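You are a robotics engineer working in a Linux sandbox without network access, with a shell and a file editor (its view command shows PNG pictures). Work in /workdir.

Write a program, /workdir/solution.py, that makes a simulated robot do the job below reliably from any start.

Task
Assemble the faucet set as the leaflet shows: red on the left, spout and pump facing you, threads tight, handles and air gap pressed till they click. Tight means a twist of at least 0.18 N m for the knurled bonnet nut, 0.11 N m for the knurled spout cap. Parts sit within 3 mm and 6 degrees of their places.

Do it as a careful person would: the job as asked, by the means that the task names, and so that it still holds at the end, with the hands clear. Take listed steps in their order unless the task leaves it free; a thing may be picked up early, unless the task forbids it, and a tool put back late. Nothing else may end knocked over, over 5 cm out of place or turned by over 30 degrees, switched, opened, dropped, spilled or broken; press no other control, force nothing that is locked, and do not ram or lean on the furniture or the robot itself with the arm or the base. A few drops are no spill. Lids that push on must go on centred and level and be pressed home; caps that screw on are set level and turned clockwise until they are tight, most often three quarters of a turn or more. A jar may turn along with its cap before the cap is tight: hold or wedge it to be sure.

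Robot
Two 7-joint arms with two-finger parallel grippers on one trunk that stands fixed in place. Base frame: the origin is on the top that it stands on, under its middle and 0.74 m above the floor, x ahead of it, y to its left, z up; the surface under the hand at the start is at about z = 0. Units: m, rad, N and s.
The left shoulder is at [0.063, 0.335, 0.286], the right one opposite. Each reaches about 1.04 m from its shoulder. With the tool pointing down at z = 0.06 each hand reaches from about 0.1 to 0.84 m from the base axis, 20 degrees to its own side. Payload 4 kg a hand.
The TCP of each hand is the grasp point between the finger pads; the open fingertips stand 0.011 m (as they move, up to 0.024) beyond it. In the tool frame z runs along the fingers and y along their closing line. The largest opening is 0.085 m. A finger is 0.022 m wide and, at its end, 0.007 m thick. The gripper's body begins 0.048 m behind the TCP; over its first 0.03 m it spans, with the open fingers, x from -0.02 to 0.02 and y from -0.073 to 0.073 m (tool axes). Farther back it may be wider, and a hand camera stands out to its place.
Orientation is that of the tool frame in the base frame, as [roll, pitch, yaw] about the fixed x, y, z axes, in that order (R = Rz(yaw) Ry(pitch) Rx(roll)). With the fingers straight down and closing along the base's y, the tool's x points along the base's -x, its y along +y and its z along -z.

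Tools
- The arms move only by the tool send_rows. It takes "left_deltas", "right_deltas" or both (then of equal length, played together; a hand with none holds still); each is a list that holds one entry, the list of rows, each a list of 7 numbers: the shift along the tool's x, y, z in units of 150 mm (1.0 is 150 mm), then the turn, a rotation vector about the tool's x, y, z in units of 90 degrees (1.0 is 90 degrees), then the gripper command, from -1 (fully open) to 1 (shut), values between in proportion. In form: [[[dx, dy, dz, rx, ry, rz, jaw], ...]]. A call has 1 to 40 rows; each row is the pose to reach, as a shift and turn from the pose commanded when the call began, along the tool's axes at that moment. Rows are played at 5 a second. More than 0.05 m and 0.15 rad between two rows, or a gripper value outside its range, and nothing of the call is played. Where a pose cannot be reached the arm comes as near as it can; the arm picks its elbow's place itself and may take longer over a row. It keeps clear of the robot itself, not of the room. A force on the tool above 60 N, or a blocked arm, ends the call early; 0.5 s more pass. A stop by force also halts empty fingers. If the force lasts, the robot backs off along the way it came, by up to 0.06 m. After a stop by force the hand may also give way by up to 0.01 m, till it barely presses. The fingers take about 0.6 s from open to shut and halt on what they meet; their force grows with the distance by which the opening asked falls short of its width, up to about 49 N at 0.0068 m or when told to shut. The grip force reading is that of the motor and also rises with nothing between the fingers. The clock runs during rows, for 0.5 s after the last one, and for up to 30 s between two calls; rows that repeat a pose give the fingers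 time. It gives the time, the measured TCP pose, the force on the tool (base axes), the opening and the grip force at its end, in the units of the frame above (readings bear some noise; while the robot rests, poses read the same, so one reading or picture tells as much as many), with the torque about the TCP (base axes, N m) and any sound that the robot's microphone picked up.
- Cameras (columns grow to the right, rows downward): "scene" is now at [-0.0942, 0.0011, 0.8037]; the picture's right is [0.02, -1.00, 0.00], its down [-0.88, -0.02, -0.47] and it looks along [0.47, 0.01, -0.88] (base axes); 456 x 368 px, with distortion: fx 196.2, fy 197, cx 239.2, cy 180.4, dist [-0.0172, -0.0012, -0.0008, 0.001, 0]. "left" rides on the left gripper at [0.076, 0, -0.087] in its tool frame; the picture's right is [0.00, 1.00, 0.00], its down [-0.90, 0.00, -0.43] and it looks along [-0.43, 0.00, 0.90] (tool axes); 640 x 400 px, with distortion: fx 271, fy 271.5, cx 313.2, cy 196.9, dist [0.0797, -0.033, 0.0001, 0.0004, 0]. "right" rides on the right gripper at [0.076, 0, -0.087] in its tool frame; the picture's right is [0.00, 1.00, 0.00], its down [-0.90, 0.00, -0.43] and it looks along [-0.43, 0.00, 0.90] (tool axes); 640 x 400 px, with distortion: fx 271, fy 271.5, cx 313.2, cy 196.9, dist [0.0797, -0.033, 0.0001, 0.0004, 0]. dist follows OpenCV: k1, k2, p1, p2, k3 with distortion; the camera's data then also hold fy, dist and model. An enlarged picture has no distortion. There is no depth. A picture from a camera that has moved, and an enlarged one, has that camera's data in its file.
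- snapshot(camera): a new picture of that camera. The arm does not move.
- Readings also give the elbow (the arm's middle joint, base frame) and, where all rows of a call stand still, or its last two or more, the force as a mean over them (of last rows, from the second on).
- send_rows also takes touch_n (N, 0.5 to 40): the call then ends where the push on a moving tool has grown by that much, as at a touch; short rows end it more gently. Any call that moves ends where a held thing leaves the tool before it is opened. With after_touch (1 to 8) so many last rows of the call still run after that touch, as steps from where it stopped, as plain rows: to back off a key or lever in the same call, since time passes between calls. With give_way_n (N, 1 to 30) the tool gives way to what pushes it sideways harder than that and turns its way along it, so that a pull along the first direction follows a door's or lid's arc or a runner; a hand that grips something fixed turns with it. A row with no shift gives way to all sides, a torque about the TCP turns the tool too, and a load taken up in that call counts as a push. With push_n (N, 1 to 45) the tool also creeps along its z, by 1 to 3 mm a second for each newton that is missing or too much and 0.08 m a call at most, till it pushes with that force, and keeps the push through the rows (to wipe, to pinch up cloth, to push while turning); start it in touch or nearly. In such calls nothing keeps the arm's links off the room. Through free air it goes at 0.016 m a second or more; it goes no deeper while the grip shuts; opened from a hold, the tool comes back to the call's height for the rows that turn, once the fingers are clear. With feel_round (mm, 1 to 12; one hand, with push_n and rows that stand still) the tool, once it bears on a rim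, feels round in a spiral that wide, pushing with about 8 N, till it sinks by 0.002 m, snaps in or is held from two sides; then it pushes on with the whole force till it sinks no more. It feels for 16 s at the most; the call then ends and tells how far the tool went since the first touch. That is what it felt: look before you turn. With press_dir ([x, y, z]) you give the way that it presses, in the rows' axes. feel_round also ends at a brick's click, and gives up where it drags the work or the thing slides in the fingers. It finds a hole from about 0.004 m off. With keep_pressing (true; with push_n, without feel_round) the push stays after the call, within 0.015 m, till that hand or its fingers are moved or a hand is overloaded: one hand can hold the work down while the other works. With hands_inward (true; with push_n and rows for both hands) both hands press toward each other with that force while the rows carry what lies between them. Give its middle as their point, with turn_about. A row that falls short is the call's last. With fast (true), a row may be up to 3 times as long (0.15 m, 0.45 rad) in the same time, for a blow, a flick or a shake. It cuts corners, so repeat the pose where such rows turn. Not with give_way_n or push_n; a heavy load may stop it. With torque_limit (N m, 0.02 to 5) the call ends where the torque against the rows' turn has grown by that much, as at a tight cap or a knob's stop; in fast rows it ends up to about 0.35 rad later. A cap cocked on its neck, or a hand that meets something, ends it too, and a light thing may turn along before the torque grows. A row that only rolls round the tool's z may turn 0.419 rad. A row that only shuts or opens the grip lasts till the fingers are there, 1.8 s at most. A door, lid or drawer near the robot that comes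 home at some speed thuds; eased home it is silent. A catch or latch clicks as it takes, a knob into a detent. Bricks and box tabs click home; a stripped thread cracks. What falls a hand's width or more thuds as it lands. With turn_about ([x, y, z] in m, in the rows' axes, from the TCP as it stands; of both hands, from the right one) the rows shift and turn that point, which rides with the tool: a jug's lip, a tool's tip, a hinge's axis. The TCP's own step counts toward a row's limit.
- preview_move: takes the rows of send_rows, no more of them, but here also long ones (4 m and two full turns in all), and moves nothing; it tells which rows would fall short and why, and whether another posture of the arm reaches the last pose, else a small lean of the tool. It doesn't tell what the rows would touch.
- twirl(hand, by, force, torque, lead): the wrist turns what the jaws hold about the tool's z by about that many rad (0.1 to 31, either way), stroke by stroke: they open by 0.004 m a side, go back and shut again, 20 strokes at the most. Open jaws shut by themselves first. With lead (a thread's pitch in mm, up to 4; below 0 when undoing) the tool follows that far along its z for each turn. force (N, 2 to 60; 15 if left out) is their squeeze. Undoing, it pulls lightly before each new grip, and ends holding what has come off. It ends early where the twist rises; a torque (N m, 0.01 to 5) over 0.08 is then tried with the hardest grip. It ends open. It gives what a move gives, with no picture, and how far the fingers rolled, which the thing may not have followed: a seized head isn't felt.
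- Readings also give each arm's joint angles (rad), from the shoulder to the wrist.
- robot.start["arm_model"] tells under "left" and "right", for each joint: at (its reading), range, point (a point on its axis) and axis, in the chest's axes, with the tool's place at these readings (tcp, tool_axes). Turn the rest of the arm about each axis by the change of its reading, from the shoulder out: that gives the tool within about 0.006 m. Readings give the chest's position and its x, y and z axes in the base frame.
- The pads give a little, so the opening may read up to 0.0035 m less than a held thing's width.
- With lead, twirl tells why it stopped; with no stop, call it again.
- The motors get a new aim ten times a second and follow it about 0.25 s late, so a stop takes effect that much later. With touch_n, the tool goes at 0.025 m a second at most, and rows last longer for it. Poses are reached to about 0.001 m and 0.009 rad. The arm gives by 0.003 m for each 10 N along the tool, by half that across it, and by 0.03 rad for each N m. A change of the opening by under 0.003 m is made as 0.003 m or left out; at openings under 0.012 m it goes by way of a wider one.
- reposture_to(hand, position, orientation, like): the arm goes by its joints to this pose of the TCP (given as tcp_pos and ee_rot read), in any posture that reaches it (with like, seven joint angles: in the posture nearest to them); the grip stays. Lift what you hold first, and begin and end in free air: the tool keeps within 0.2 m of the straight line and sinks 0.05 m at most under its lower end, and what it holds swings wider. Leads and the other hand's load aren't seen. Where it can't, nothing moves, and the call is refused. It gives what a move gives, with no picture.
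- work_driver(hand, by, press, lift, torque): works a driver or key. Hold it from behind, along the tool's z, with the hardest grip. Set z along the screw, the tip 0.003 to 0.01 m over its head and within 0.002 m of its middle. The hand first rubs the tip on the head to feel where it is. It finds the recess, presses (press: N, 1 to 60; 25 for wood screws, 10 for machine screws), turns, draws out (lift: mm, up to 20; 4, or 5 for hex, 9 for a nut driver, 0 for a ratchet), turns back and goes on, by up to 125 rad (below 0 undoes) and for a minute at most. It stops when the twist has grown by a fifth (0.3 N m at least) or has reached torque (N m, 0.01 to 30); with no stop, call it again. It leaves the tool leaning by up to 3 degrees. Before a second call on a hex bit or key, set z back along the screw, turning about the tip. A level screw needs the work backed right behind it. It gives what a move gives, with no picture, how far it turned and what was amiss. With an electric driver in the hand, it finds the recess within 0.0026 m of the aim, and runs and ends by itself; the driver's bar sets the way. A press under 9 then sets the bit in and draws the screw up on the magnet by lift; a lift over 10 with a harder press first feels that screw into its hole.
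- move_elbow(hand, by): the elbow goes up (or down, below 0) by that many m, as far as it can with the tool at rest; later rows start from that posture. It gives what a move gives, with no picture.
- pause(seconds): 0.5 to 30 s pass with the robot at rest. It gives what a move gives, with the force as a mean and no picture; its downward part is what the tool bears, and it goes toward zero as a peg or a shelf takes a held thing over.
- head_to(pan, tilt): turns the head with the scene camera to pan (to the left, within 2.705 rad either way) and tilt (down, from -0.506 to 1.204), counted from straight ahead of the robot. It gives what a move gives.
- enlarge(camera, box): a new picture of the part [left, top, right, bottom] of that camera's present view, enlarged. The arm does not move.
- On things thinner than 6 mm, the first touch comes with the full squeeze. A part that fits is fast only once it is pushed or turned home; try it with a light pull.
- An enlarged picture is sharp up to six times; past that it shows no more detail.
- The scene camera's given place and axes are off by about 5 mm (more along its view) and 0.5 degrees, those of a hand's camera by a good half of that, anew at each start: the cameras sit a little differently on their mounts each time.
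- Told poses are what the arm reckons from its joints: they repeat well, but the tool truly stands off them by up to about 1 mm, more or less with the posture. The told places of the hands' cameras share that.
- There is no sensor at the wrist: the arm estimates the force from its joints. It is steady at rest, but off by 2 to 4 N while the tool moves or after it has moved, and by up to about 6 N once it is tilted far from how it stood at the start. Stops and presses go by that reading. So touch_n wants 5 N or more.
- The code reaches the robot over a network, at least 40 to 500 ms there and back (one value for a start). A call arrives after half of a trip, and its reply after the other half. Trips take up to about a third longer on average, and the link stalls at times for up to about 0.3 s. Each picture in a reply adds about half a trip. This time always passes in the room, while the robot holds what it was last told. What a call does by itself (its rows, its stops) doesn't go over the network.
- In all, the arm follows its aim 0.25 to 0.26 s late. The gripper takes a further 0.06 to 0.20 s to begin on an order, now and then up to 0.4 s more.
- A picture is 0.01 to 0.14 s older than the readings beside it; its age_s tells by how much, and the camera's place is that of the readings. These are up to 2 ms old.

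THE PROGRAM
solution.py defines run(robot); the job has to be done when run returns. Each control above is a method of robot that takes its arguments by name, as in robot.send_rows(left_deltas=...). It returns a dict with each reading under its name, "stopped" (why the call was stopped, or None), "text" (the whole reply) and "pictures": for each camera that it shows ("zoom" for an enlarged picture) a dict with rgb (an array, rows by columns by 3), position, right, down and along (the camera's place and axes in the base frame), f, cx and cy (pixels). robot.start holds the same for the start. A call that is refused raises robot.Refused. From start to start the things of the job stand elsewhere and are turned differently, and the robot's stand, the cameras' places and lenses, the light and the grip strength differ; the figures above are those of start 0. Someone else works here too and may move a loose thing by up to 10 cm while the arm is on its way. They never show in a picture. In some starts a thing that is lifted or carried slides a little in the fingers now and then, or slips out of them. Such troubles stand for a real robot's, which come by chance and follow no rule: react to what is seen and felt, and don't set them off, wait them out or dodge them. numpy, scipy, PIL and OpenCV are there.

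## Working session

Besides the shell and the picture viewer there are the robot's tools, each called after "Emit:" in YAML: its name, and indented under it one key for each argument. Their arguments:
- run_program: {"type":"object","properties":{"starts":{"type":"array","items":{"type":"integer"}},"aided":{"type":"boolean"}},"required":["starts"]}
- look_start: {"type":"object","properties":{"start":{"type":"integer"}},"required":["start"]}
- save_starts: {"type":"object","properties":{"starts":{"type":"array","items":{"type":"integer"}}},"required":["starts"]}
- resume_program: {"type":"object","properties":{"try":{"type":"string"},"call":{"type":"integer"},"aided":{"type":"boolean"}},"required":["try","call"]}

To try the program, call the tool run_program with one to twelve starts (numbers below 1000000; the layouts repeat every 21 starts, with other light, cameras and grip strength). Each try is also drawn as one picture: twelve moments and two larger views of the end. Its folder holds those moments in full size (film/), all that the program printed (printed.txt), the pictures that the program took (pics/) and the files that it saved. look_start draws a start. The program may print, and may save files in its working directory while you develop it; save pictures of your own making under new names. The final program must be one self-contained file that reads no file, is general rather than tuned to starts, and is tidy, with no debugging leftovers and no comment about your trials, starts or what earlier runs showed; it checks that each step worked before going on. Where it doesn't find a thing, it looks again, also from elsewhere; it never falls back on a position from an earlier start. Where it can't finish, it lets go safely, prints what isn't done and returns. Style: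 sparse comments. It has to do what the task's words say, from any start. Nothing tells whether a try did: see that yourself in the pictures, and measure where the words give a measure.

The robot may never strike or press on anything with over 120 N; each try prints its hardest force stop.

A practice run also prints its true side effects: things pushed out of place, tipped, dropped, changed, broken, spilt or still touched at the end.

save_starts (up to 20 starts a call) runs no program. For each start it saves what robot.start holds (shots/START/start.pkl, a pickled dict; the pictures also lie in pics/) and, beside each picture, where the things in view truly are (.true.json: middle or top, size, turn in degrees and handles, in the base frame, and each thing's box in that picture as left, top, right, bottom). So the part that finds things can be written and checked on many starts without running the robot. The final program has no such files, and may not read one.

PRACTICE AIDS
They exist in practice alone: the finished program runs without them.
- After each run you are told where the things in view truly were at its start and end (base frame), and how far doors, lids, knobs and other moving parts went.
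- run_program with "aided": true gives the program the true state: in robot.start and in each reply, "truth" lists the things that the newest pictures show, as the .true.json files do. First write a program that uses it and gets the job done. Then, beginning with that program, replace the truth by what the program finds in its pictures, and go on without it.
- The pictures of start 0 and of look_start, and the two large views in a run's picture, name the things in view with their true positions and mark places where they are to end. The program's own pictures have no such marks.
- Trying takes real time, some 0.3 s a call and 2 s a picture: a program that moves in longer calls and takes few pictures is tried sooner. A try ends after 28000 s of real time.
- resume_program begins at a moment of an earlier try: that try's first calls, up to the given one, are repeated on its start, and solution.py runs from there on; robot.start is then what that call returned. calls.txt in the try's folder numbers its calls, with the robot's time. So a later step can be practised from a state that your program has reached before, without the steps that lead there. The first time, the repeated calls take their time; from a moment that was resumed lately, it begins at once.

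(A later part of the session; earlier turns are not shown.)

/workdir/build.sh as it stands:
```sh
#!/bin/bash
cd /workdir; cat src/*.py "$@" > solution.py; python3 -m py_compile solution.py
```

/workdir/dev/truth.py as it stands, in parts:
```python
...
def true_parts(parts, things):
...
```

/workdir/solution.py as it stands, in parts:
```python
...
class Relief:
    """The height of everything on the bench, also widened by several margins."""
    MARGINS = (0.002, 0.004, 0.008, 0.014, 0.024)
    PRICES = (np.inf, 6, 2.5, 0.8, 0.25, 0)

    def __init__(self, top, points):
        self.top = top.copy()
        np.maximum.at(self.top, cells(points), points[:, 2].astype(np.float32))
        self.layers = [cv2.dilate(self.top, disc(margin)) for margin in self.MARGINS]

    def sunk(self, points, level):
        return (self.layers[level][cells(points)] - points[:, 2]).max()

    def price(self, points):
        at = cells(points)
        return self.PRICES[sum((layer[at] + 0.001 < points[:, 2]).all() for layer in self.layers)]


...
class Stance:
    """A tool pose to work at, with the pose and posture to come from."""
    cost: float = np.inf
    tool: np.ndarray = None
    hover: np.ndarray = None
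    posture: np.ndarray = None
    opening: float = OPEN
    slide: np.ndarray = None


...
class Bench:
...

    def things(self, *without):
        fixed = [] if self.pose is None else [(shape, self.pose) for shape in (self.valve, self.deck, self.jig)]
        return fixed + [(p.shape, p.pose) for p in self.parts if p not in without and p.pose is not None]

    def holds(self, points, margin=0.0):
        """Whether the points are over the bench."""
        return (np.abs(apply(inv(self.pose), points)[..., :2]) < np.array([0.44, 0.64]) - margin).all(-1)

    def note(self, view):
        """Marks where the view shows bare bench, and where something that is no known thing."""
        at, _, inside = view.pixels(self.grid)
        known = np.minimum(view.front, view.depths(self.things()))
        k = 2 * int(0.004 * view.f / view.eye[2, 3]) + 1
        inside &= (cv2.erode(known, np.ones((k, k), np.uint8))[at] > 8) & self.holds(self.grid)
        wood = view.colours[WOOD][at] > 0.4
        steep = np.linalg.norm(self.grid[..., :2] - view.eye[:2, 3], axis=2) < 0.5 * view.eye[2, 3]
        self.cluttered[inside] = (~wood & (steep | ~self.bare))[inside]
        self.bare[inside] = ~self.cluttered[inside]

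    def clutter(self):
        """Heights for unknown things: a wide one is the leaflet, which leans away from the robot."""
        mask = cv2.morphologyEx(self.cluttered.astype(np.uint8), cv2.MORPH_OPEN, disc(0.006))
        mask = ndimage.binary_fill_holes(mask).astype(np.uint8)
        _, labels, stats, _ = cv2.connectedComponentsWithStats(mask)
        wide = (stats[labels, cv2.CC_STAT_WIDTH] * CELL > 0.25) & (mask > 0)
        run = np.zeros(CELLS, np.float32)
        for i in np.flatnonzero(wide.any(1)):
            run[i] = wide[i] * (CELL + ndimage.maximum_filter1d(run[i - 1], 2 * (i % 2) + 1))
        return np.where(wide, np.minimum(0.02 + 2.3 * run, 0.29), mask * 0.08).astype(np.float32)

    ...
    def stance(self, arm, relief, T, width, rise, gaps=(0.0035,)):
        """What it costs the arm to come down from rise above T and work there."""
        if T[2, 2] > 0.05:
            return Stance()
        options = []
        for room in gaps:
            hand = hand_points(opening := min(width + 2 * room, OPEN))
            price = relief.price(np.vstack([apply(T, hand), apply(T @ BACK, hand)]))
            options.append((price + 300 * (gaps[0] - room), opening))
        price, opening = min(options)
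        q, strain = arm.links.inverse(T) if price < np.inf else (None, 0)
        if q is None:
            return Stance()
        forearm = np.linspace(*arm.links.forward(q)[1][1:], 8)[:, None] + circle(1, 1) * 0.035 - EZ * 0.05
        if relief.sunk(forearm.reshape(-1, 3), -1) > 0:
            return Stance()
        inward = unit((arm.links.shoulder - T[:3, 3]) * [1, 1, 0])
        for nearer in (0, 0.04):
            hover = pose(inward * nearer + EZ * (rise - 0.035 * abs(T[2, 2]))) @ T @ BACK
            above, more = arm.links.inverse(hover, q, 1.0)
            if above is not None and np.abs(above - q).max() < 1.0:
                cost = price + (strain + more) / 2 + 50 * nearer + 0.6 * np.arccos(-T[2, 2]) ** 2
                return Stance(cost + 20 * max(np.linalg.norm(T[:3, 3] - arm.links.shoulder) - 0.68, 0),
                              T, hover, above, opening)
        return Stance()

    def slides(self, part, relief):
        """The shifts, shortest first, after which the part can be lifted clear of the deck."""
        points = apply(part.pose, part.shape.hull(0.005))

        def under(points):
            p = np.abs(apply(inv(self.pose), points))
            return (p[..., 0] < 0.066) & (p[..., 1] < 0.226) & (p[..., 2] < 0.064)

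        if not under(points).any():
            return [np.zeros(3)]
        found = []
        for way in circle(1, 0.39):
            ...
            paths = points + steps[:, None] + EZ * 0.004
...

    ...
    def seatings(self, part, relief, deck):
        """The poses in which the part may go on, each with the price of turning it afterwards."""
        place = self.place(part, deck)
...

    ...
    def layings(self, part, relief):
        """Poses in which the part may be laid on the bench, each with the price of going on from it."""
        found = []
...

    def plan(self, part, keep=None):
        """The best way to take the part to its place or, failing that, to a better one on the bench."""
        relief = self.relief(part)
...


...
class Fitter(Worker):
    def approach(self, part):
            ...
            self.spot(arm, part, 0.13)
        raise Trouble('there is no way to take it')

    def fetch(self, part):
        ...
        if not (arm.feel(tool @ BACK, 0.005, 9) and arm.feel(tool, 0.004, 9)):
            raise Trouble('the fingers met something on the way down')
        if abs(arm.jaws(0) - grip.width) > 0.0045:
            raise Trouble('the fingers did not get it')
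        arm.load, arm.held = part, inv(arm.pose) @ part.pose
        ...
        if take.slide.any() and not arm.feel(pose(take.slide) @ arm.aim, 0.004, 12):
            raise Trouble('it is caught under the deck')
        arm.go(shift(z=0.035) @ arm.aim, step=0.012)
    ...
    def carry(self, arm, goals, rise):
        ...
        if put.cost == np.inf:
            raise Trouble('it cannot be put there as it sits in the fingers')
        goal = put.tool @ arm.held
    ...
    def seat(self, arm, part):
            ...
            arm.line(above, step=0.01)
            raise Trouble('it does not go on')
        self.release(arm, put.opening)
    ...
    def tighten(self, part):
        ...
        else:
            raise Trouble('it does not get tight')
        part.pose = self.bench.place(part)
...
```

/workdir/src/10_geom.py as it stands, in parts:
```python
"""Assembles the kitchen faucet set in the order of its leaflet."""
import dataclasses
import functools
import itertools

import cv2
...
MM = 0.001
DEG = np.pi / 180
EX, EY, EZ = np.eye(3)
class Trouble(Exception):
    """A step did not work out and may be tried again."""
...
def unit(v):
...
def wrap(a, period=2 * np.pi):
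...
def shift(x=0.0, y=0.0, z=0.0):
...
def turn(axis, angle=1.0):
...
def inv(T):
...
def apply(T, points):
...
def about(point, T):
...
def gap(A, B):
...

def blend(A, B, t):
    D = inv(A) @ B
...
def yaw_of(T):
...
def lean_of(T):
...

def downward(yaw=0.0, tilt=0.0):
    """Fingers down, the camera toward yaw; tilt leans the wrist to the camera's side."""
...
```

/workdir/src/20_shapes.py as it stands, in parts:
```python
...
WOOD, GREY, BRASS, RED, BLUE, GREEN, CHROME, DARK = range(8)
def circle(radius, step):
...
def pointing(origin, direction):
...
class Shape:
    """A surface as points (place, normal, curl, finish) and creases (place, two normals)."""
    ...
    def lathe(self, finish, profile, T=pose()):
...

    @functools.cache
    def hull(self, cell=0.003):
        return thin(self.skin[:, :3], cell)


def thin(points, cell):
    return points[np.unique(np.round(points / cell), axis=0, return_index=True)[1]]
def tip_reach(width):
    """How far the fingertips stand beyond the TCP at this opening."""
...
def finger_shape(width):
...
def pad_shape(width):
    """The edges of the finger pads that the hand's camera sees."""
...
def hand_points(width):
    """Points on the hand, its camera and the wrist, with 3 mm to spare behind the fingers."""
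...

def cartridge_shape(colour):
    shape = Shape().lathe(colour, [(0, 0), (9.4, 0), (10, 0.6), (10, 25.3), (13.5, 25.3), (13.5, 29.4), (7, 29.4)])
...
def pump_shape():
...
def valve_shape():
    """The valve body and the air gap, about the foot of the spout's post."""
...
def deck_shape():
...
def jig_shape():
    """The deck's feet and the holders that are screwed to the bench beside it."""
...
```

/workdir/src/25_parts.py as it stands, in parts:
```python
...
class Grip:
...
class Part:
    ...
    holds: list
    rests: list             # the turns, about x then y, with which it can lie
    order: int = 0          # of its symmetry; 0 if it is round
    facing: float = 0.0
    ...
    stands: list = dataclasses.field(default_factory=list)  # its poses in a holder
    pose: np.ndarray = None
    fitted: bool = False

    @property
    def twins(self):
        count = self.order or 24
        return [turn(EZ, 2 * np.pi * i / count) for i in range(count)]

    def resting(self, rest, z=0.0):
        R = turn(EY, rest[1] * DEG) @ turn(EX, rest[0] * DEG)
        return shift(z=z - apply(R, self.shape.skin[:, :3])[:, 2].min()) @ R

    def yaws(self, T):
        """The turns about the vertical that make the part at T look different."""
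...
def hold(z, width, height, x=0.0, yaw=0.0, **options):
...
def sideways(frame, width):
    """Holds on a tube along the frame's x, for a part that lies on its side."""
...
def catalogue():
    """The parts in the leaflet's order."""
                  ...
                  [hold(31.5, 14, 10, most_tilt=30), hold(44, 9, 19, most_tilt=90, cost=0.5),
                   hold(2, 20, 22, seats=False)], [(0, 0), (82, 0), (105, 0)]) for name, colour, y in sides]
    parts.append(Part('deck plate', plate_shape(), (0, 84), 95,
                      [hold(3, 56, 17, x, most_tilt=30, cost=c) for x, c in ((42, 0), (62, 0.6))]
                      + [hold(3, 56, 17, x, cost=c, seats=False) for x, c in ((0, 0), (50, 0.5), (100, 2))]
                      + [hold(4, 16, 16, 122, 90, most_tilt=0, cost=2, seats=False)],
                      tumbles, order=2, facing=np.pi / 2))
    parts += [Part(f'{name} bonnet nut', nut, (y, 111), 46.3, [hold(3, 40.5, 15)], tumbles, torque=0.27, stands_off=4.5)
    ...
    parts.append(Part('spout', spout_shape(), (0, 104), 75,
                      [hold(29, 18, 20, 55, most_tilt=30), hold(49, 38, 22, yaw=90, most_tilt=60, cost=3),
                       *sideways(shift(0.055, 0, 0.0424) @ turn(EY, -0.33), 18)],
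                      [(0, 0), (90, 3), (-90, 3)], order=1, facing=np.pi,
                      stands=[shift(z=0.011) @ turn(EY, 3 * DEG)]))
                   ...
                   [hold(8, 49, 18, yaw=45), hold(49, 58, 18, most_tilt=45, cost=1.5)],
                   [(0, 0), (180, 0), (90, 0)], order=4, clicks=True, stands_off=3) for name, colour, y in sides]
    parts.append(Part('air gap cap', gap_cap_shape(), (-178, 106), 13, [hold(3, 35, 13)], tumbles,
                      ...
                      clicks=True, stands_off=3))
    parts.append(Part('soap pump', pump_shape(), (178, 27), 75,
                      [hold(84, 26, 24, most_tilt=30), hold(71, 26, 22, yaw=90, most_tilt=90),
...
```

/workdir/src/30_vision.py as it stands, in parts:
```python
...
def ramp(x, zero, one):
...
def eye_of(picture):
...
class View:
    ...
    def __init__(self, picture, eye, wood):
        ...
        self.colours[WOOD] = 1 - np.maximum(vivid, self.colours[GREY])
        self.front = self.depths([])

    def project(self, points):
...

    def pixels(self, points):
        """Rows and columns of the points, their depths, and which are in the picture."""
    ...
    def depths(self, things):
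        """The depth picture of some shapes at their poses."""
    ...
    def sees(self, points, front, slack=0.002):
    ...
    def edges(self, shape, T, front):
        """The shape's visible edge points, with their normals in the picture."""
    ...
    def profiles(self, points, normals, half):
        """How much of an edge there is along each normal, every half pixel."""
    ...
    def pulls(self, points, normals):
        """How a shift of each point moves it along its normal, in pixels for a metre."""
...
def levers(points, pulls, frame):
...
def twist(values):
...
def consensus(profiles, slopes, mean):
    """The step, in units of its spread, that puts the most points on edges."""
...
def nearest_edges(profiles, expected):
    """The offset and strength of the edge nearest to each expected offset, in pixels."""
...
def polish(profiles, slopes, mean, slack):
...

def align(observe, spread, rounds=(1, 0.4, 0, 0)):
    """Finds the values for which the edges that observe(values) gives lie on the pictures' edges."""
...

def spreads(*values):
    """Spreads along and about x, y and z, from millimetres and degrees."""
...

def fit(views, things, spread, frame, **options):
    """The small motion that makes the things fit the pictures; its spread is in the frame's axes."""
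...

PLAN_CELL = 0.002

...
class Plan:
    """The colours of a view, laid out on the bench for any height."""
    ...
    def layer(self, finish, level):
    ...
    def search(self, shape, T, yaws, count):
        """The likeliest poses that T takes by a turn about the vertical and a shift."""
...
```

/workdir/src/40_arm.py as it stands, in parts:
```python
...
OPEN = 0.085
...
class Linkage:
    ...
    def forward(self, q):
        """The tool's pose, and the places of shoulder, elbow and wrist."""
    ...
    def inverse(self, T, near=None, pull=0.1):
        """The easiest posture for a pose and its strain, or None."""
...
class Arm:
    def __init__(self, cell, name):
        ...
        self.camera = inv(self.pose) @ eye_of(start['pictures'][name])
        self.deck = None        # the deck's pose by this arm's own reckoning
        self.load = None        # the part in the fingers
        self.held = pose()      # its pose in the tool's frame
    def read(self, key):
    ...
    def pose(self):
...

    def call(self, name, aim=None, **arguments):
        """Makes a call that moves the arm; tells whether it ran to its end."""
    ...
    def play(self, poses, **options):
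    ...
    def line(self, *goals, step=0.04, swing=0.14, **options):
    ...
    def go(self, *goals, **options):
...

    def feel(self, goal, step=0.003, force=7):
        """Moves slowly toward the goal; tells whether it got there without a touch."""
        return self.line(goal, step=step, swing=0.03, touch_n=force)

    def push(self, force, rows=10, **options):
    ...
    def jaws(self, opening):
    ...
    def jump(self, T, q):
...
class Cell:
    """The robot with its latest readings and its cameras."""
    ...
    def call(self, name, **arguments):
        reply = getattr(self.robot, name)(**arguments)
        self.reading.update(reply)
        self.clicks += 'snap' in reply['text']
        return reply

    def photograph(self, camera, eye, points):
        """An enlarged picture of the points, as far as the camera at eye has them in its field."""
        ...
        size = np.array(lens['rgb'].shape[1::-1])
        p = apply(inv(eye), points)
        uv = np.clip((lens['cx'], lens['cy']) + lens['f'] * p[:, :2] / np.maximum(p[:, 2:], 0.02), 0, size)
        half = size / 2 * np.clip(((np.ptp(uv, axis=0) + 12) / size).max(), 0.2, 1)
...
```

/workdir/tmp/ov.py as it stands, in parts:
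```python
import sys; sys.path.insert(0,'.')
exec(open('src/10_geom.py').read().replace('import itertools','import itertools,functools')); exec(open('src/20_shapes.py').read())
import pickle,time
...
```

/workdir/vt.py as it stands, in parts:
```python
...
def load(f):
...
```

```bash
cd /workdir; grep -v "^    >" runs/009_start1/log.txt | cut -c1-150 | head -150
```

```text
9 t33 find_deck (array([368.7,   8.2,   0. ]), np.float64(0.04), 'like 0.78 0.87 1.00')
19 t72 calibrate left [366.8   2.2   0. ] 0.18 mount [ 0.6 -1.2  1.5] [-1.3  0.5  0.6] like 0.51 0.79 0.50
37 t136 calibrate right [364.    1.5   0.1] -0.15 mount [ 0.4 -0.1 -0.4] [ 0.9 -0.6 -1.6] like 0.74 0.92 0.68
WRONG cold cartridge True
===== hot cartridge real 170
48 t189 spot 0.13 like 0.78 0.83 1.00 err[ 2.4  0.8 -0. ] lean 0/0
48 t189 approach left w14 tilt 0/0 cost 0.0 0.0 0.0 seats True at [416.4 336.9  56.5]
50 t192 spot 0.03 like 0.64 0.85 1.00 err[ 2.2  2.1 -0.1] lean 1/0
57 load w14.1 moved [-0.1  0.1  0.9] [-0.  -0.6 -0. ] like 0.75 0.89 0.66 err[ 2.   1.6 -1.2] lean 1/0
60 load w14.1 moved [ 0.1 -0.2  0.8] [ 0.3 -0.5  0. ] like 0.75 0.88 0.64 err[ 0.7 -2.3 -1.8] lean 1/1
booth it found no way there; nothing moved
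booth it found no way there; nothing moved
66 load w14.1 moved [ 0.2 -0.   0.7] [-0.  -0.6 -0. ] like 0.74 0.88 0.66 err[-0.2 -0.4 -2.4] lean 1/2
67 t224 sight_place shift [-0.2 -2.5 -0. ]
70 t232 touch -2.3 F [-4.5 -0.8  1.5] (array([  1., 100., 126.]), 40.0, 3, [0.093, 0.159])
71 t235 pushed -3.1 F [-6.2  1.   8.9] (array([  1., 100., 126.]), 40.0, 0, [0.094, 0.158])
72 load w14.1 moved [-0.1  0.   0.9] [-0.  -1.9 -0. ] like 0.64 0.90 0.50 err[ 0.1 -0.6 -4. ] lean 2/0
72 t235 seen -4.0 F [-6.2  1.   8.9] (array([  1., 100., 126.]), 40.0, 0, [0.094, 0.158])
75 t241 done 0.0 F [-0.2 -0.8  1. ] (array([  1., 100., 126.]), 40.0, 0, [0.094, 0.158])
===== cold cartridge real 276
77 t246 spot 0.13 like 0.65 0.63 1.00 err[ 0.1 -1.1 -0. ] lean 0/0
77 t246 approach left w14 tilt 15/15 cost 0.1 0.3 0.0 seats True at [ 262.  -171.9   58.5]
79 t249 spot 0.03 like 0.72 0.75 0.98 err[ 0.1 -0.7 -0.1] lean 0/0
86 load w14.1 moved [ 0.5 -0.1  3.1] [ 0.1 -3.9 -0. ] like 0.79 0.77 0.73 err[ 1.2 -1.8 -3. ] lean 4/4
88 load w14.1 moved [ 0.1 -0.3  0.6] [ 0.5 -0.2 -0. ] like 0.72 0.76 0.75 err[ 1.4 -0.1 -3.3] lean 1/1
89 t265 sight_place shift [-0.5 -1.8 -0. ]
92 t273 touch -4.3 F [-2.2 -1.5  2.3] (array([  1., -99., 126.]), 0.0, 1, [0.093, 0.158])
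93 t276 pushed -4.4 F [-3.  -0.9 10.3] (array([  1., -99., 126.]), 0.0, 1, [0.093, 0.158])
94 load w14.1 moved [ 0.1 -0.1  0.6] [ 0.  -0.9  0. ] like 0.64 0.79 0.50 err[ 1.2 -0.5 -4.9] lean 1/1
94 t276 seen -4.9 F [-3.  -0.9 10.3] (array([  1., -99., 126.]), 0.0, 1, [0.093, 0.158])
97 t281 done 0.0 F [-2.5  0.2  0.3] (array([   0., -100.,  126.]), 0.0, 0, [0.094, 0.158])
===== deck plate real 334
103 t305 spot 0.13 like 0.63 0.92 1.00 err[-1.7  1.1 -0.3] lean 0/0
103 t305 approach right w56 tilt 0/0 cost 0.6 0.3 0.3 seats True at [169.3 215.5  22.8]
105 t307 spot 0.03 like 0.58 0.93 0.98 err[-0.8  0.6 -0.3] lean 0/0
112 load w56.1 moved [-0.4 -0.7  3.9] [ 0.4 -0.7 -0.4] like 0.77 0.96 0.70 err[-0.2  0.1 -3. ] lean 1/0
116 load w56.1 moved [ 0.4  0.3 -0.9] [-0.2  0.4 -0.3] like 0.65 0.97 0.69 err[ 0.4  0.9 -3. ] lean 1/0
booth it found no way there; nothing moved
120 load w56.1 moved [-0.2 -0.2  0.6] [ 0.2 -0.2  0.5] like 0.90 0.98 0.69 err[-0.4 -0.5 -3.8] lean 0/0
121 t342 sight_place shift [0.4 0.  0. ]
124 t351 touch 51.5 F [-1.2 -0.3 -2.6] (array([  0.,   1., 149.]), -90.0, 0, [0.139, 0.159])
125 t374 felt -3.6 F [-3.3 -0.3  7. ] (array([ 1., -1., 94.]), -89.0, 0, [0.084, 0.104])
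126 t377 pushed -3.6 F [-3.5 -2.2  7.8] (array([ 1., -1., 94.]), -89.0, 0, [0.084, 0.104])
127 load w56.1 moved [-0.3 -0.2 -0.5] [0.2 1.4 0.3] like 0.94 0.99 0.49 err[-1.1 -0.2 -4.5] lean 1/0
127 t377 seen -4.6 F [-3.5 -2.2  7.8] (array([ 1., -1., 94.]), -89.0, 0, [0.084, 0.104])
130 t382 done 0.0 F [-0.7  1.  -1.1] (array([ 1., -1., 94.]), -89.0, 0, [0.084, 0.104])
===== hot bonnet nut real 502
135 t400 spot 0.13 like 0.55 0.92 1.00 err[1.6 1.2 0. ] lean 0/0
135 t400 approach left w41 tilt 15/15 cost 0.1 0.4 2.5 seats True at [245.4 418.   27.6]
137 t403 spot 0.03 like 0.56 0.87 1.00 err[ 2.1  1.9 -0. ] lean 0/0
144 load w40.7 moved [ 0.3 -0.   2.1] [-0.   3.5  0. ] like 0.62 0.89 0.99 err[ 4.3  2.5 -2.4] lean 3/0
147 load w40.7 moved [-0.2 -0.   0.1] [0.  0.8 0. ] like 0.70 0.84 0.99 err[ 1.1 -3.1 -3. ] lean 1/3
booth it found no way there; nothing moved
booth it found no way there; nothing moved
152 load w40.7 moved [-0.  -0.   0.3] [ 0.  -0.6  0. ] like 0.66 0.87 0.99 err[ 3.5  0.1 -3.3] lean 1/4
153 t431 sight_place shift [ 0.3 -1.2  0. ]
156 t441 touch 6.0 F [ 2.6 -4.3  1. ] (array([  0., 100., 125.]), -19.0, 0, [0.115, 0.134])
157 t444 pushed 6.0 F [ 1.5 -3.4  7.6] (array([  0., 100., 124.]), -19.0, 0, [0.115, 0.134])
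158 load w40.7 moved [-0.3 -0.   0.1] [-0.  -0.3  0. ] like 0.65 0.87 0.81 err[ 2.3 -0.2 -2. ] lean 0/0
158 t444 seen 6.0 F [ 1.5 -3.4  7.6] (array([  0., 100., 124.]), -19.0, 0, [0.115, 0.134])
163 t452 sight_place shift [ 0.9 -0.7 -0. ]
166 t523 twirl -7.9 F [-1.2 -0.9 -1.8] (array([  0., 100., 120.]), 87.0, 0, [0.111, 0.129])
167 t549 twirl -8.0 F [-1.9 -0.8 -0.6] (array([  0., 100., 120.]), -26.0, 0, [0.111, 0.129])
170 t554 done 0.0 F [-1.   0.3 -1. ] (array([  0., 100., 120.]), -26.0, 0, [0.111, 0.129])
===== cold bonnet nut real 769
174 t570 spot 0.13 like 0.72 0.93 1.00 err[-1.   0.7 -0. ] lean 0/0
174 t570 approach right w41 tilt 30/30 cost 0.4 0.4 1.1 seats True at [ 205.2 -318.3   28. ]
179 t584 seek cold bonnet nut [ 258.4 -251.5   -0. ] err[-0.6  0.5 -0. ] lean 0/0
179 t584 spot 0.03 like 0.53 0.82 1.00 err[-0.6  0.5 -0. ] lean 0/0
!!!!! 179 cold bonnet nut it has been moved
===== cold bonnet nut real 809
188 t615 spot 0.13 like 0.55 0.96 1.00 err[ 1.3 -1.2 -0. ] lean 0/0
188 t615 approach left w41 tilt 30/30 cost 0.4 1.0 1.3 seats True at [ 250.4 -250.6   28. ]
190 t618 spot 0.03 like 0.58 0.91 1.00 err[ 2.2 -1.7 -0. ] lean 0/0
197 load w39.6 moved [-4.1 -0.6  6.8] [ 0.4  3.4 -0.1] like 0.98 0.99 0.96 err[ 3.  -1.  -6.7] lean 3/0
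201 load w39.6 moved [-0.7  0.1  0.4] [-0.1 -0.9 -0. ] like 0.95 0.96 0.96 err[ 0.9 -2.2 -8.7] lean 1/3
202 t646 sight_place shift [-1.7 -2.5  0. ]
205 t656 touch -0.6 F [ 2.7 -3.4  5.2] (array([   0., -100.,  124.]), -30.0, 0, [0.115, 0.134])
206 t658 pushed -0.7 F [ 1.4 -1.7  9.9] (array([   0., -100.,  124.]), -30.0, 0, [0.115, 0.134])
207 load w39.6 moved [0.2 0.1 0.6] [-0.1  0.5 -0. ] like 0.97 0.99 0.83 err[ 0.7 -1.6 -9.1] lean 0/0
207 t658 seen -1.1 F [ 1.4 -1.7  9.9] (array([   0., -100.,  124.]), -30.0, 0, [0.115, 0.134])
215 t685 sight_place shift [ 0.1 -0.1  0. ]
218 t758 twirl -3.1 F [-1.1  0.  -0.2] (array([   0., -100.,  120.]), 80.0, 0, [0.111, 0.129])
219 t784 twirl -4.0 F [-0.2  0.  -0.2] (array([   0., -100.,  120.]), -27.0, 0, [0.111, 0.129])
222 t789 done 0.0 F [-1.3  0.3 -0.8] (array([   0., -100.,  120.]), -27.0, 0, [0.111, 0.129])
===== spout real 1126
225 t798 spot 0.13 like 0.89 1.00 1.00 err[-0.7  1.5 -1.2] lean 3/3
225 t798 approach right w18 tilt 3/0 cost 0.0 0.0 0.0 seats True at [ 461.2 -383.6   56.4]
227 t800 spot 0.03 like 0.93 1.00 0.99 err[-0.8  1.1 -1.2] lean 3/3
234 load w17.6 moved [ 0.2 -0.1 -1. ] [-0.3  1.4 -0.3] like 0.97 1.00 0.65 err[-1.7  0.1 -0.4] lean 4/3
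236 load w17.6 moved [ 0.7  0.  -0.5] [0.  0.1 0.1] like 0.89 0.98 0.65 err[-0.8 -0.3 -0.4] lean 0/1
booth it found no way there; nothing moved
240 load w17.6 moved [-0.2 -0.1 -0.1] [ 0.  -0.4 -0.2] like 0.91 0.99 0.65 err[-1.2 -0.5 -0.3] lean 1/1
241 t824 sight_place shift [-0.7 -0.3  0. ]
244 t836 touch 0.5 F [-1.5 -0.9  2.1] (array([-82.,   1., 152.]), -91.0, 0, [0.103, 0.2])
245 t839 pushed 0.1 F [-2.3 -1.9  7. ] (array([-82.,   2., 151.]), -91.0, 1, [0.101, 0.2])
246 load w17.6 moved [-1.4  0.   0.4] [0.  0.1 0.1] like 0.90 0.97 0.51 err[-2.5 -0.5  0.2] lean 0/1
246 t839 seen -0.2 F [-2.3 -1.9  7. ] (array([-82.,   2., 151.]), -91.0, 1, [0.101, 0.2])
249 t845 done 0.0 F [-0.6  0.4 -0.6] (array([-83.,   1., 151.]), -91.0, 1, [0.1, 0.201])
===== spout cap real 1207
251 t851 spot 0.13 like 0.80 1.00 1.00 err[-0.5  0.5 -0. ] lean 0/0
251 t851 approach right w36 tilt 15/15 cost 0.1 0.0 0.3 seats True at [ 329.5 -497.5   27.2]
253 t854 spot 0.03 like 0.93 1.00 1.00 err[-0.7  0.7  0. ] lean 0/0
260 load w36.7 moved [ 0.7 -0.  -0.3] [0.  0.2 0. ] like 0.97 1.00 1.00 err[-0.9  0.4  0.9] lean 0/0
262 load w36.7 moved [0.2 0.  0.3] [-0.   0.3 -0. ] like 0.80 1.00 1.00 err[-0.1  0.5  0.5] lean 0/1
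booth it found no way there; nothing moved
booth it found no way there; nothing moved
267 load w36.7 moved [-0.3 -0.  -0.1] [ 0.  -0.1  0. ] like 0.63 1.00 1.00 err[-0.9  0.1  0.7] lean 1/1
268 t881 sight_place shift [-2.2 -0.4  0.1]
271 t887 touch 8.4 F [ 0.   0.7 -0.5] (array([  0.,   0., 186.]), 121.0, 0, [0.174, 0.198])
272 t890 pushed 8.4 F [-0.1 -2.6  8.9] (array([  0.,   0., 186.]), 121.0, 0, [0.174, 0.198])
273 load w36.7 moved [ 0.3 -0.   0.3] [0.  0.1 0. ] like 0.80 1.00 1.00 err[-1.2  0.1 -0.8] lean 0/0
273 t890 seen 8.0 F [-0.1 -2.6  8.9] (array([  0.,   0., 186.]), 121.0, 0, [0.174, 0.198])
278 t898 sight_place shift [-0.6 -0.3  0. ]
281 t971 twirl -8.7 F [ 0.9  0.7 -0.6] (array([  0.,   0., 182.]), -49.0, 0, [0.17, 0.194])
282 t998 twirl -9.0 F [-1.1  0.6 -0.7] (array([  0.,   0., 181.]), 135.0, 0, [0.169, 0.193])
285 t1003 done 0.0 F [-1.2  0.1 -1.4] (array([  0.,   0., 181.]), 135.0, 0, [0.169, 0.193])
===== hot handle real 1460
290 t1020 spot 0.13 like 0.59 0.85 1.00 err[ 1.7  0.1 -0.4] lean 0/0
294 t1035 spot 0.13 like 0.53 0.95 1.00 err[ 0.8 -0.4 -0.5] lean 0/0
296 t1042 spot 0.13 like 0.56 0.95 1.00 err[ 2.8 -0.4 -0.5] lean 0/0
296 t1042 approach left w58 tilt 0/0 cost 1.5 0.0 0.0 seats True at [507.  199.5  68.3]
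298 t1044 spot 0.03 like 0.57 0.88 1.00 err[ 2.4 -0.8 -0.6] lean 1/0
305 load w58.1 moved [-1.1 -0.2  3.7] [ 0.3  0.2 -0.1] like 0.68 0.90 0.99 err[ 2.6  0.4 -4. ] lean 1/0
307 load w58.1 moved [-0.7 -0.1  0.9] [0.  0.4 0. ] like 0.81 0.95 0.99 err[ 2.1 -0.1 -5. ] lean 0/0
booth it found no way there; nothing moved
booth it found no way there; nothing moved
313 load w58.1 moved [-0.9 -0.2  1.4] [ 0.1  0.3 -0.1] like 0.85 0.94 0.99 err[ 1.1 -0.4 -5.7] lean 0/0
314 t1071 sight_place shift [-0.1 -1.2  0. ]
317 t1082 touch -3.4 F [-3.3 -0.3  0.3] (array([  0., 100., 142.]), -180.0, 1, [0.107, 0.176])
318 t1085 pushed -17.4 F [-5.5  1.6 20.9] (array([  0., 100., 139.]), -180.0, 1, [0.105, 0.172])
319 load w57.6 moved [-1.2 -0.1 -3.1] [ 0.2 -1.1  0. ] like 0.62 0.48 0.92 err[  1.4  -0.  -14.6] lean 1/1
319 t1085 seen -14.2 F [-5.5  1.6 20.9] (array([  0., 100., 139.]), -180.0, 1, [0.105, 0.172])
322 t1091 done 0.0 F [-1.  -0.3 -0.1] (array([  0., 100., 139.]), -180.0, 0, [0.105, 0.172])
===== cold handle real 1581
324 t1094 spot 0.13 like 0.60 0.85 1.00 err[ 2.  -0.1 -0.4] lean 0/0
324 t1094 approach left w49 tilt 0/0 cost 0.0 0.3 2.5 seats True at [470.  -67.1  29.2]
326 t1097 spot 0.03 like 0.65 0.83 1.00 err[ 2.7 -0.3 -0.5] lean 1/0
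333 load w48.8 moved [ 1.  -0.2  3.6] [-0.2 -1.1 -0.1] like 0.65 0.63 0.98 err[ 3.5 -0.5 -2.8] lean 3/1
336 load w48.8 moved [-1.7 -0.3  0.4] [-0.2  0.3 -0.2] like 0.69 0.69 0.98 err[ 0.1 -1.7 -3.5] lean 0/2
337 t1120 sight_place shift [-0.7 -2.4 -0. ]
340 t1131 touch -1.0 F [-2.1 -1.4  2.5] (array([   0., -100.,  141.]), 0.0, 1, [0.107, 0.176])
341 t1134 pushed -3.7 F [-6.1  5.  30.1] (array([   0., -100.,  139.]), 0.0, 1, [0.105, 0.173])
342 load w48.8 moved [-0.9 -0.   1.5] [-0.2  1.1  0.2] like 0.75 0.72 0.97 err[ 2.  -0.4 -5.6] lean 0/1
342 t1134 seen -5.2 F [-6.1  5.  30.1] (array([   0., -100.,  139.]), 0.0, 1, [0.105, 0.173])
345 t1140 done 0.0 F [-1.  -0.7 -0.1] (array([   0., -100.,  139.]), 0.0, 0, [0.105, 0.172])
===== air gap cap real 1677
348 t1150 spot 0.13 like 0.63 0.87 1.00 err[ 1.5  2.3 -0.1] lean 0/0
350 t1155 spot 0.13 like 0.68 0.88 1.00 err[ 3.3 -0.2 -0.2] lean 0/0
350 t1155 approach left w35 tilt 30/30 cost 0.4 0.3 2.7 seats True at [582.5 403.5  28.4]
```

```bash
cd /workdir; grep "^    >" runs/009_start1/log.txt | cut -c1-260 | awk '{k=$0; gsub(/[0-9.-]+/,"",k); if(!(k in s)){s[k]=1; print}}' | head -40; cat runs/009_start1/printed.txt | tail -20
```

```text
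    > 3 reposture_to
    > 92 send_rows stopped in row 14 (left hand): touch; the commanded pose now lies on the row's line, as far along as the tool got
    > 124 send_rows stopped in row 21 (right hand): touch; the commanded pose now lies on the row's line, as far along as the tool got
    > 125 send_rows the right tool went since the first touch: [0.0, -0.0017, -0.0008]
    > 166 twirl fingers rolled: 16.93 | strokes: 6
    > 167 twirl fingers rolled: 1.571 | strokes: 3 | stopped: the twist at the wrist rose to the torque asked for
    > 318 send_rows heard: snap
    > 372 send_rows the left tool went since the first touch: [0.0015, 0.0005, -0.0047] | stopped in row 10 (left hand): it sank and bears again, or is held from two sides; the commanded pose is now the measured one
cold bonnet nut: it has been moved
air gap cap: it did not click
air gap cap: it did not click
air gap cap: it did not click
air gap cap: it did not click
real 1894.1664175987244 sim 1282.9 ['pump collar', 'air gap cover', 'soap pump']
```

```bash
cd /workdir; cat > tmp/d1.py <<'E'
exec(open('dev/off.py').read()); exec(open('dev/truth.py').read())
import json
for s in range(21):
    th=list({(t['name'],tuple(t['centre'])):t for cam in ('scene','left','right') for t in json.load(open(f'shots/{s}/pics/000_{cam}.true.json'))['things']}.values())
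    F=true_parts([],th)[:3,3]
    d=sorted((np.linalg.norm((np.array(t['centre'])-F)[:2]-(0.355,-0.58)),t['name']) for t in th)
    P=np.array([np.array(t['centre'])-F for t in th])
    print(s,F[:2],len(th),'%.0f %s'%(d[0][0]*1000,d[0][1]),P.min(0)[:2]*1000,P.max(0)[:2]*1000)
E
python3 tmp/d1.py; ls runs | head -50; ls runs/008_start0
```

```text
0 [0.36 0.05] 13 172 knurled spout cap [-235. -548.] [264. 464.]
1 [0.36 0.  ] 13 345 swivel spout [-208. -494.] [219. 414.]
2 [ 0.36 -0.1 ] 13 251 cold cartridge [-253. -500.] [127. 570.]
3 [0.36 0.05] 13 345 swivel spout [-296. -385.] [320. 550.]
4 [0.36 0.  ] 14 276 knurled spout cap [-283. -522.] [294. 385.]
5 [ 0.36 -0.1 ] 13 270 knurled spout cap [-218. -478.] [282. 559.]
6 [0.36 0.05] 14 345 swivel spout [-187. -455.] [242. 505.]
7 [ 0.32 -0.05] 16 0 silicone tube [-240. -580.] [355. 491.]
8 [0.36 0.2 ] 13 345 swivel spout [-206. -385.] [357. 519.]
9 [0.36 0.05] 14 345 swivel spout [-226. -385.] [307. 439.]
10 [0.36 0.  ] 14 327 knurled spout cap [-268. -522.] [289. 538.]
11 [0.36 0.  ] 13 257 knurled spout cap [-217. -497.] [269. 457.]
12 [0.36 0.  ] 13 330 knurled spout cap [-200. -555.] [270. 470.]
13 [0.36 0.  ] 14 192 knurled bonnet nut [-208. -519.] [309. 554.]
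14 [0.32 0.2 ] 14 338 air gap cover [-194. -556.] [298. 479.]
15 [ 0.36 -0.2 ] 14 317 knurled spout cap [-235. -486.] [287. 522.]
16 [0.36 0.1 ] 14 345 swivel spout [-263. -525.] [297. 474.]
17 [ 0.32 -0.05] 14 345 swivel spout [-178. -503.] [307. 411.]
18 [0.32 0.2 ] 14 227 knurled bonnet nut [-204. -451.] [276. 470.]
19 [ 0.36 -0.1 ] 13 340 knurled spout cap [-218. -568.] [307. 455.]
20 [0.36 0.05] 13 345 swivel spout [-170. -517.] [285. 489.]
003_start0
004_start0
005_start1
006_start1
007_start1
008_start0
008_start14
008_start15
008_start17
008_start18
008_start19
008_start2
008_start3
008_start5
008_start6
008_start8
008_start9
009_start1
009_start12
010_start0
010_start1
010_start4
cal0_left.pk
cal0_left.png
cal0_right.pk
cal0_right.png
cal1_left.pk
cal1_left.png
cal1_right.pk
cal1_right.png
cal2_left.pk
cal2_left.png
cal2_right.pk
cal2_right.png
calls.txt
film
film.png
in_left.pk
in_left.png
in_right.pk
in_right.png
out_left.pk
out_left.png
out_right.pk
out_right.png
pics
printed.txt
scene_l.pk
scene_l.png
scene_r.pk
scene_r.png
solution.py
```

```bash
cd /workdir; python3 - <<'E'
import cv2,numpy as np
ims=[cv2.imread(f'runs/008_start0/{n}.png') for n in ('scene_r','out_right','in_right')]
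print([i.shape for i in ims])
ims=[cv2.resize(i,(int(i.shape[1]*420/i.shape[0]),420),interpolation=cv2.INTER_AREA) for i in ims]
cv2.imwrite('tmp/a.png',np.hstack(ims[:2]))
E
```

```text
[(373, 456, 3), (397, 640, 3), (397, 640, 3)]
```

View /workdir/tmp/a.png

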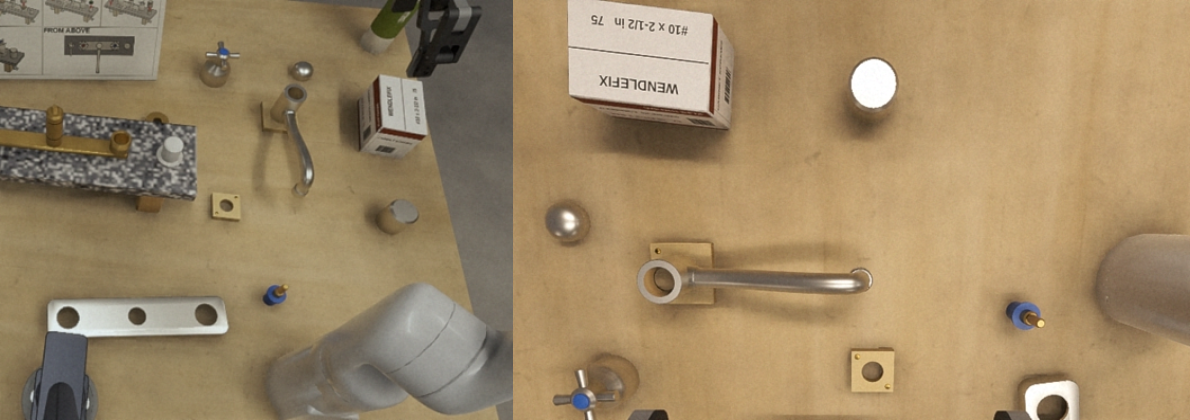

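```bash
cd /workdir; cp -r src tmp/src_old; python3 - <<'E'
import re
def sub(f,a,b,n=1):
    s=open(f).read(); assert s.count(a)>=1,(f,a); open(f,'w').write(s.replace(a,b) if n==0 else s.replace(a,b,n))
f='src/10_geom.py'
sub(f,'''def blend(A, B, t):''','''def near(A, B, far, angle):
    return np.less(gap(A, B), (far, angle)).all()


def blend(A, B, t):''')
sub(f,'''def downward(''','''def at_height(T, z):
    return shift(z=z - T[2, 3]) @ T


def box_around(points, half):
    corners = np.array(list(itertools.product((-1, 1), repeat=3))) * half
    return (np.reshape(points, (-1, 1, 3)) + corners).reshape(-1, 3)


def downward(''')
sub(f,'''import dataclasses
import functools
import itertools
''','''import dataclasses
import functools
import itertools
''')
f='src/20_shapes.py'
sub(f,'''def cartridge_shape(''','''@functools.cache
def limb_shape(length):
    return Shape(8).lathe(DARK, [(0, -50), (68, -50), (68, length + 50), (0, length + 50)])


def cartridge_shape(''')
f='src/25_parts.py'
sub(f,'''    rests: list             # the turns, about x then y, with which it can lie
''','''    rests: list             # the tips and spins with which it can lie
    usual: int = 1          # how many of those are to be expected unless it has fallen
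''')
sub(f,'''    pose: np.ndarray = None
    fitted: bool = False
''','''    hooks: list = dataclasses.field(default_factory=list)   # holes that a fingertip can drag it by
    pose: np.ndarray = None
    fitted: bool = False

    def points(self, cell=0.003):
        return apply(self.pose, self.shape.hull(cell))

    @property
    def middle(self):
        return self.points().mean(0)
''')
sub(f,'''    def resting(self, rest, z=0.0):
        R = turn(EY, rest[1] * DEG) @ turn(EX, rest[0] * DEG)
        return shift(z=z - apply(R, self.shape.skin[:, :3])[:, 2].min()) @ R
''','''    def resting(self, rest):
        """Its pose when it lies so, with its middle over the origin."""
        R = turn(EX, rest[0] * DEG) @ turn(EZ, rest[1] * DEG)
        points = apply(R, self.shape.hull(0.001))
        return shift(*-points.mean(0)[:2], -points[:, 2].min()) @ R
''')
sub(f,"hold(2, 20, 22, seats=False)]","hold(0, 20, 22, seats=False)]")
sub(f,'''((0, 0), (50, 0.5), (100, 2))]
                      + [hold(4, 16, 16, 122, 90, most_tilt=0, cost=2, seats=False)],
                      tumbles, order=2, facing=np.pi / 2))''','''((0, 0), (50, 0.5), (100, 2))],
                      tumbles, order=2, facing=np.pi / 2, hooks=[(-0.1, 0, 0), (0.1, 0, 0)]))''')
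sub(f,'''                      [hold(29, 18, 20, 55, most_tilt=30), hold(49, 38, 22, yaw=90, most_tilt=60, cost=3),
                       *sideways(shift(0.055, 0, 0.0424) @ turn(EY, -0.33), 18)],
                      [(0, 0), (90, 3), (-90, 3)], order=1, facing=np.pi,''','''                      [hold(29, 18, 20, 55, most_tilt=30), hold(49, 38, 22, yaw=90, most_tilt=60, cost=3),
                       *sideways(shift(0.055, 0, 0.0424) @ turn(EY, -0.33), 18)],
                      [(90, -3), (-90, 3)], usual=0, order=1, facing=np.pi,''')
sub(f,"[(0, 0), (180, 0), (90, 0)], order=4","[(0, 0), (180, 0), (90, 45)], order=4")
s=open(f).read(); i=s.index("    parts.append(Part('soap pump'")
s=s[:i]+'''    crosswise = [hold(z, width, 22, yaw=90 + spin, most_tilt=90, cost=cost, seats=width > 20) for spin in (-7.5, 7.5)
                 for z, width, cost in ((71, 26, 0), (65, 26, 0.3), (50, 14, 1))]
    parts.append(Part('soap pump', pump_shape(), (178, 27), 75,
                      [hold(84, 26, 24, most_tilt=30), *crosswise, *sideways(shift(0.032, 0, 0.101), 7)],
                      [(90, -7.5), (-90, 7.5)], usual=2, order=1, facing=np.pi, sinks=13, stands=[shift(z=0.003)]))
    return parts

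'''
open(f,'w').write(s)

f='src/30_vision.py'
sub(f,"self.front = self.depths([])","self.front = self.robot = self.depths([])")
s=open(f).read(); i=s.index("def fit(views"); j=s.index("PLAN_CELL = ")
s=s[:i]+'''def fit(view, things, spread, frame, **options):
    """The small motion that makes the things fit the picture; its spread is in the frame's axes."""
    def motion(values):
        return frame @ twist(values) @ inv(frame)

    def observe(values):
        moved = [(shape, motion(values) @ T) for shape, T in things]
        front = view.depths(moved)
        points, normals = map(np.vstack, zip(*[view.edges(shape, T, front) for shape, T in moved]))
        return points, normals, levers(points, view.pulls(points, normals), frame @ pose(values[:3]))

    return motion(align(view, observe, spread, **options))


def agreement(view, things, play=0.3):
    """The share of the things' edges that the picture shows, give or take so many mm."""
    front = view.depths(things)
    points, normals = map(np.vstack, zip(*[view.edges(shape, T, front) for shape, T in things]))
    if len(points) < 10:
        return 0.0
    offsets, strength = nearest_edges(view.profiles(points, normals, 8), np.zeros(len(points)))
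    slack = 0.8 + play * MM * view.f / view.project(points)[1]
    return np.mean(ramp(strength, 0.2, 0.45) * ramp(np.abs(offsets), 1.6 * slack, 0.8 * slack))


def colouring(view, shape, T):
    """How well the colours bear the shape out at T, and how much of it is in sight."""
    skin = shape.skin[::len(shape.skin) // 2500 + 1]
    points, normals = apply(T, skin[:, :3]), skin[:, 3:6] @ T[:3, :3].T
    ray = unit(points - view.eye[:3, 3])
    facing = -(normals * ray).sum(1)
    at, z, inside = view.pixels(points)
    bare = (facing > 0.1) & (~inside | (z < view.depths([(shape, T)])[at] + 0.004))
    seen = bare & inside & (z < view.front[at] + 0.002)
    if not seen.any():
        return 0.0, 0.0
    mirrors_sky = (ray + 2 * facing[:, None] * normals)[:, 2] > 0.45
    finish = np.where((skin[:, 9] == CHROME) & mirrors_sky, GREY, skin[:, 9])
    shares = [np.average(colour[at][here], weights=facing[here]) for k, colour in view.colours.items()
              if (here := seen & (finish == k)).sum() > 6]
    return np.prod(shares) ** (1 / len(shares)) if shares else 0.7, facing[seen].sum() / facing[bare].sum()


@dataclasses.dataclass
class Match:
    pose: np.ndarray
    edge: float
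    colour: float
    share: float

    @property
    def plausible(self):
        return self.edge > 0.45 and self.colour > 0.3 and self.share > 0.1


def match(view, shape, trials, frame=None, **options):
    """The best fit of a shape from trials of (pose, spread); the first is preferred."""
    best, merit = None, -1
    for start, spread in trials:
        centre = pose(apply(start, shape.hull().mean(0))) if frame is None else frame
        T = fit(view, [(shape, start)], spread, centre, **options) @ start
        edge = agreement(view, [(shape, T)])
        if edge > merit:
            best, merit = Match(T, edge, *colouring(view, shape, T)), edge + 0.05 * (best is None)
        if merit > 0.85:
            break
    return best


'''+s[j:]
i=s.index("def align("); j=s.index("def spreads(")
s=s[:i]+'''def align(view, observe, spread, rounds=(1, 0.4, 0, 0)):
    """Finds the values for which the edges that observe(values) gives lie on the picture's edges."""
    values = np.zeros(len(spread))
    for share in rounds:
        points, normals, slopes = observe(values)
        if len(points) < 10:
            break
        slopes = slopes * spread * (share or 1)
        if share:
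            half = int(np.clip(2.5 * np.median(np.linalg.norm(slopes, axis=1)), 6, 60))
            values += consensus(view.profiles(points, normals, half), slopes, -values / spread / share) * spread * share
        else:
            slack = 0.6 + 0.08 * MM * view.f / view.project(points)[1]
            values += polish(view.profiles(points, normals, 8), slopes, -values / spread, slack) * spread
    return values


'''+s[j:]
open(f,'w').write(s)

f='src/40_arm.py'
sub(f,'''        self.deck = None        # the deck's pose by this arm's own reckoning
''','')
sub(f,'''    def call(self, name, aim=None, **arguments):''','''    @property
    def limbs(self):
        """Its column, upper arm and forearm as shapes at their poses."""
        joints = np.vstack([self.links.shoulder * [1, 1, 0], self.links.forward(self.joints)[1]])
        return [(limb_shape(round(np.linalg.norm(b - a) / MM)), pointing(a / MM, b - a))
                for a, b in zip(joints, joints[1:])]

    def call(self, name, aim=None, **arguments):''')
sub(f,'''    def feel(self, goal, step=0.003, force=7):
        """Moves slowly toward the goal; tells whether it got there without a touch."""
        return self.line(goal, step=step, swing=0.03, touch_n=force)
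''','''    def feel(self, *goals, step=0.004, force=9):
        """Moves slowly through the goals; tells whether it got there without a touch."""
        return self.line(*goals, step=step, swing=0.03, touch_n=force)
''')
sub(f,'''        reply = getattr(self.robot, name)(**arguments)
''','''        try:
            reply = getattr(self.robot, name)(**arguments)
        except self.robot.Refused as refusal:
            reply = {'stopped': 'refused', 'text': str(refusal)}
''')
sub(f,"p = apply(inv(eye), points)\n        uv = np.clip","p = apply(inv(eye @ self.mounts[camera]), points)\n        uv = np.clip")
E
cat > src/50_bench.py <<'E'
# ---------------------------------------------------------------- the bench and plans on it

CELL, CORNER, CELLS = 0.002, np.array([-0.2, -1.0]), (600, 1000)
BACK = shift(z=-0.035)      # the last of the way to a part runs along the fingers
TAKE_RISE, TAKE_GAPS = 0.14, (0.007, 0.0035)


def cells(points):
    at = np.clip(((points[..., :2] - CORNER) / CELL).astype(int), 0, np.array(CELLS) - 1)
    return at[..., 0], at[..., 1]


def disc(radius):
    return cv2.getStructuringElement(cv2.MORPH_ELLIPSE, (2 * round(radius / CELL) + 1,) * 2)


class Relief:
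    """The height of everything on the bench, also widened by several margins."""
    MARGINS = (0.002, 0.004, 0.008, 0.014, 0.024)
    PRICES = (np.inf, 6, 2.5, 0.8, 0.25, 0)

    def __init__(self, top, points):
        self.top = top.copy()
        np.maximum.at(self.top, cells(points), points[:, 2].astype(np.float32))
        self.layers = [cv2.dilate(self.top, disc(margin)) for margin in self.MARGINS]

    def sunk(self, points, level):
        return (self.layers[level][cells(points)] - points[..., 2]).max(initial=-1)

    def price(self, points):
        at = cells(points)
        return self.PRICES[sum((layer[at] + 0.001 < points[..., 2]).all() for layer in self.layers)]


@dataclasses.dataclass
class Stance:
    """A tool pose to work at, with the pose and posture to come from."""
    cost: float = np.inf
    tool: np.ndarray = None
    hover: np.ndarray = None
    posture: np.ndarray = None
    opening: float = OPEN


@dataclasses.dataclass
class Move:
    """A way to take a part and slide it free; with a width of 0, to push it with shut fingers."""
    cost: float = np.inf
    arm: Arm = None
    width: float = 0.0
    take: Stance = None
    slide: np.ndarray = None
    seats: bool = False


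def cheapest(options):
    return min(options, key=lambda option: option.cost, default=Stance())


class Bench:
    def __init__(self, arms):
        self.arms, self.parts, self.pose = arms, catalogue(), None
        self.valve, self.deck, self.jig = valve_shape(), deck_shape(), jig_shape()
        self.misses = []    # arms with tool poses at which something went wrong
        axes = [c + CELL * (np.arange(n) + 0.5) for c, n in zip(CORNER, CELLS)]
        self.grid = np.stack(np.meshgrid(*axes, 0, indexing='ij'), -1)[:, :, 0].astype(np.float32)
        self.bare, self.cluttered = np.zeros((2, *CELLS), bool)
        self.columns = np.zeros(CELLS, np.float32)
        for foot in [np.zeros(3)] + [arm.links.shoulder for arm in arms]:
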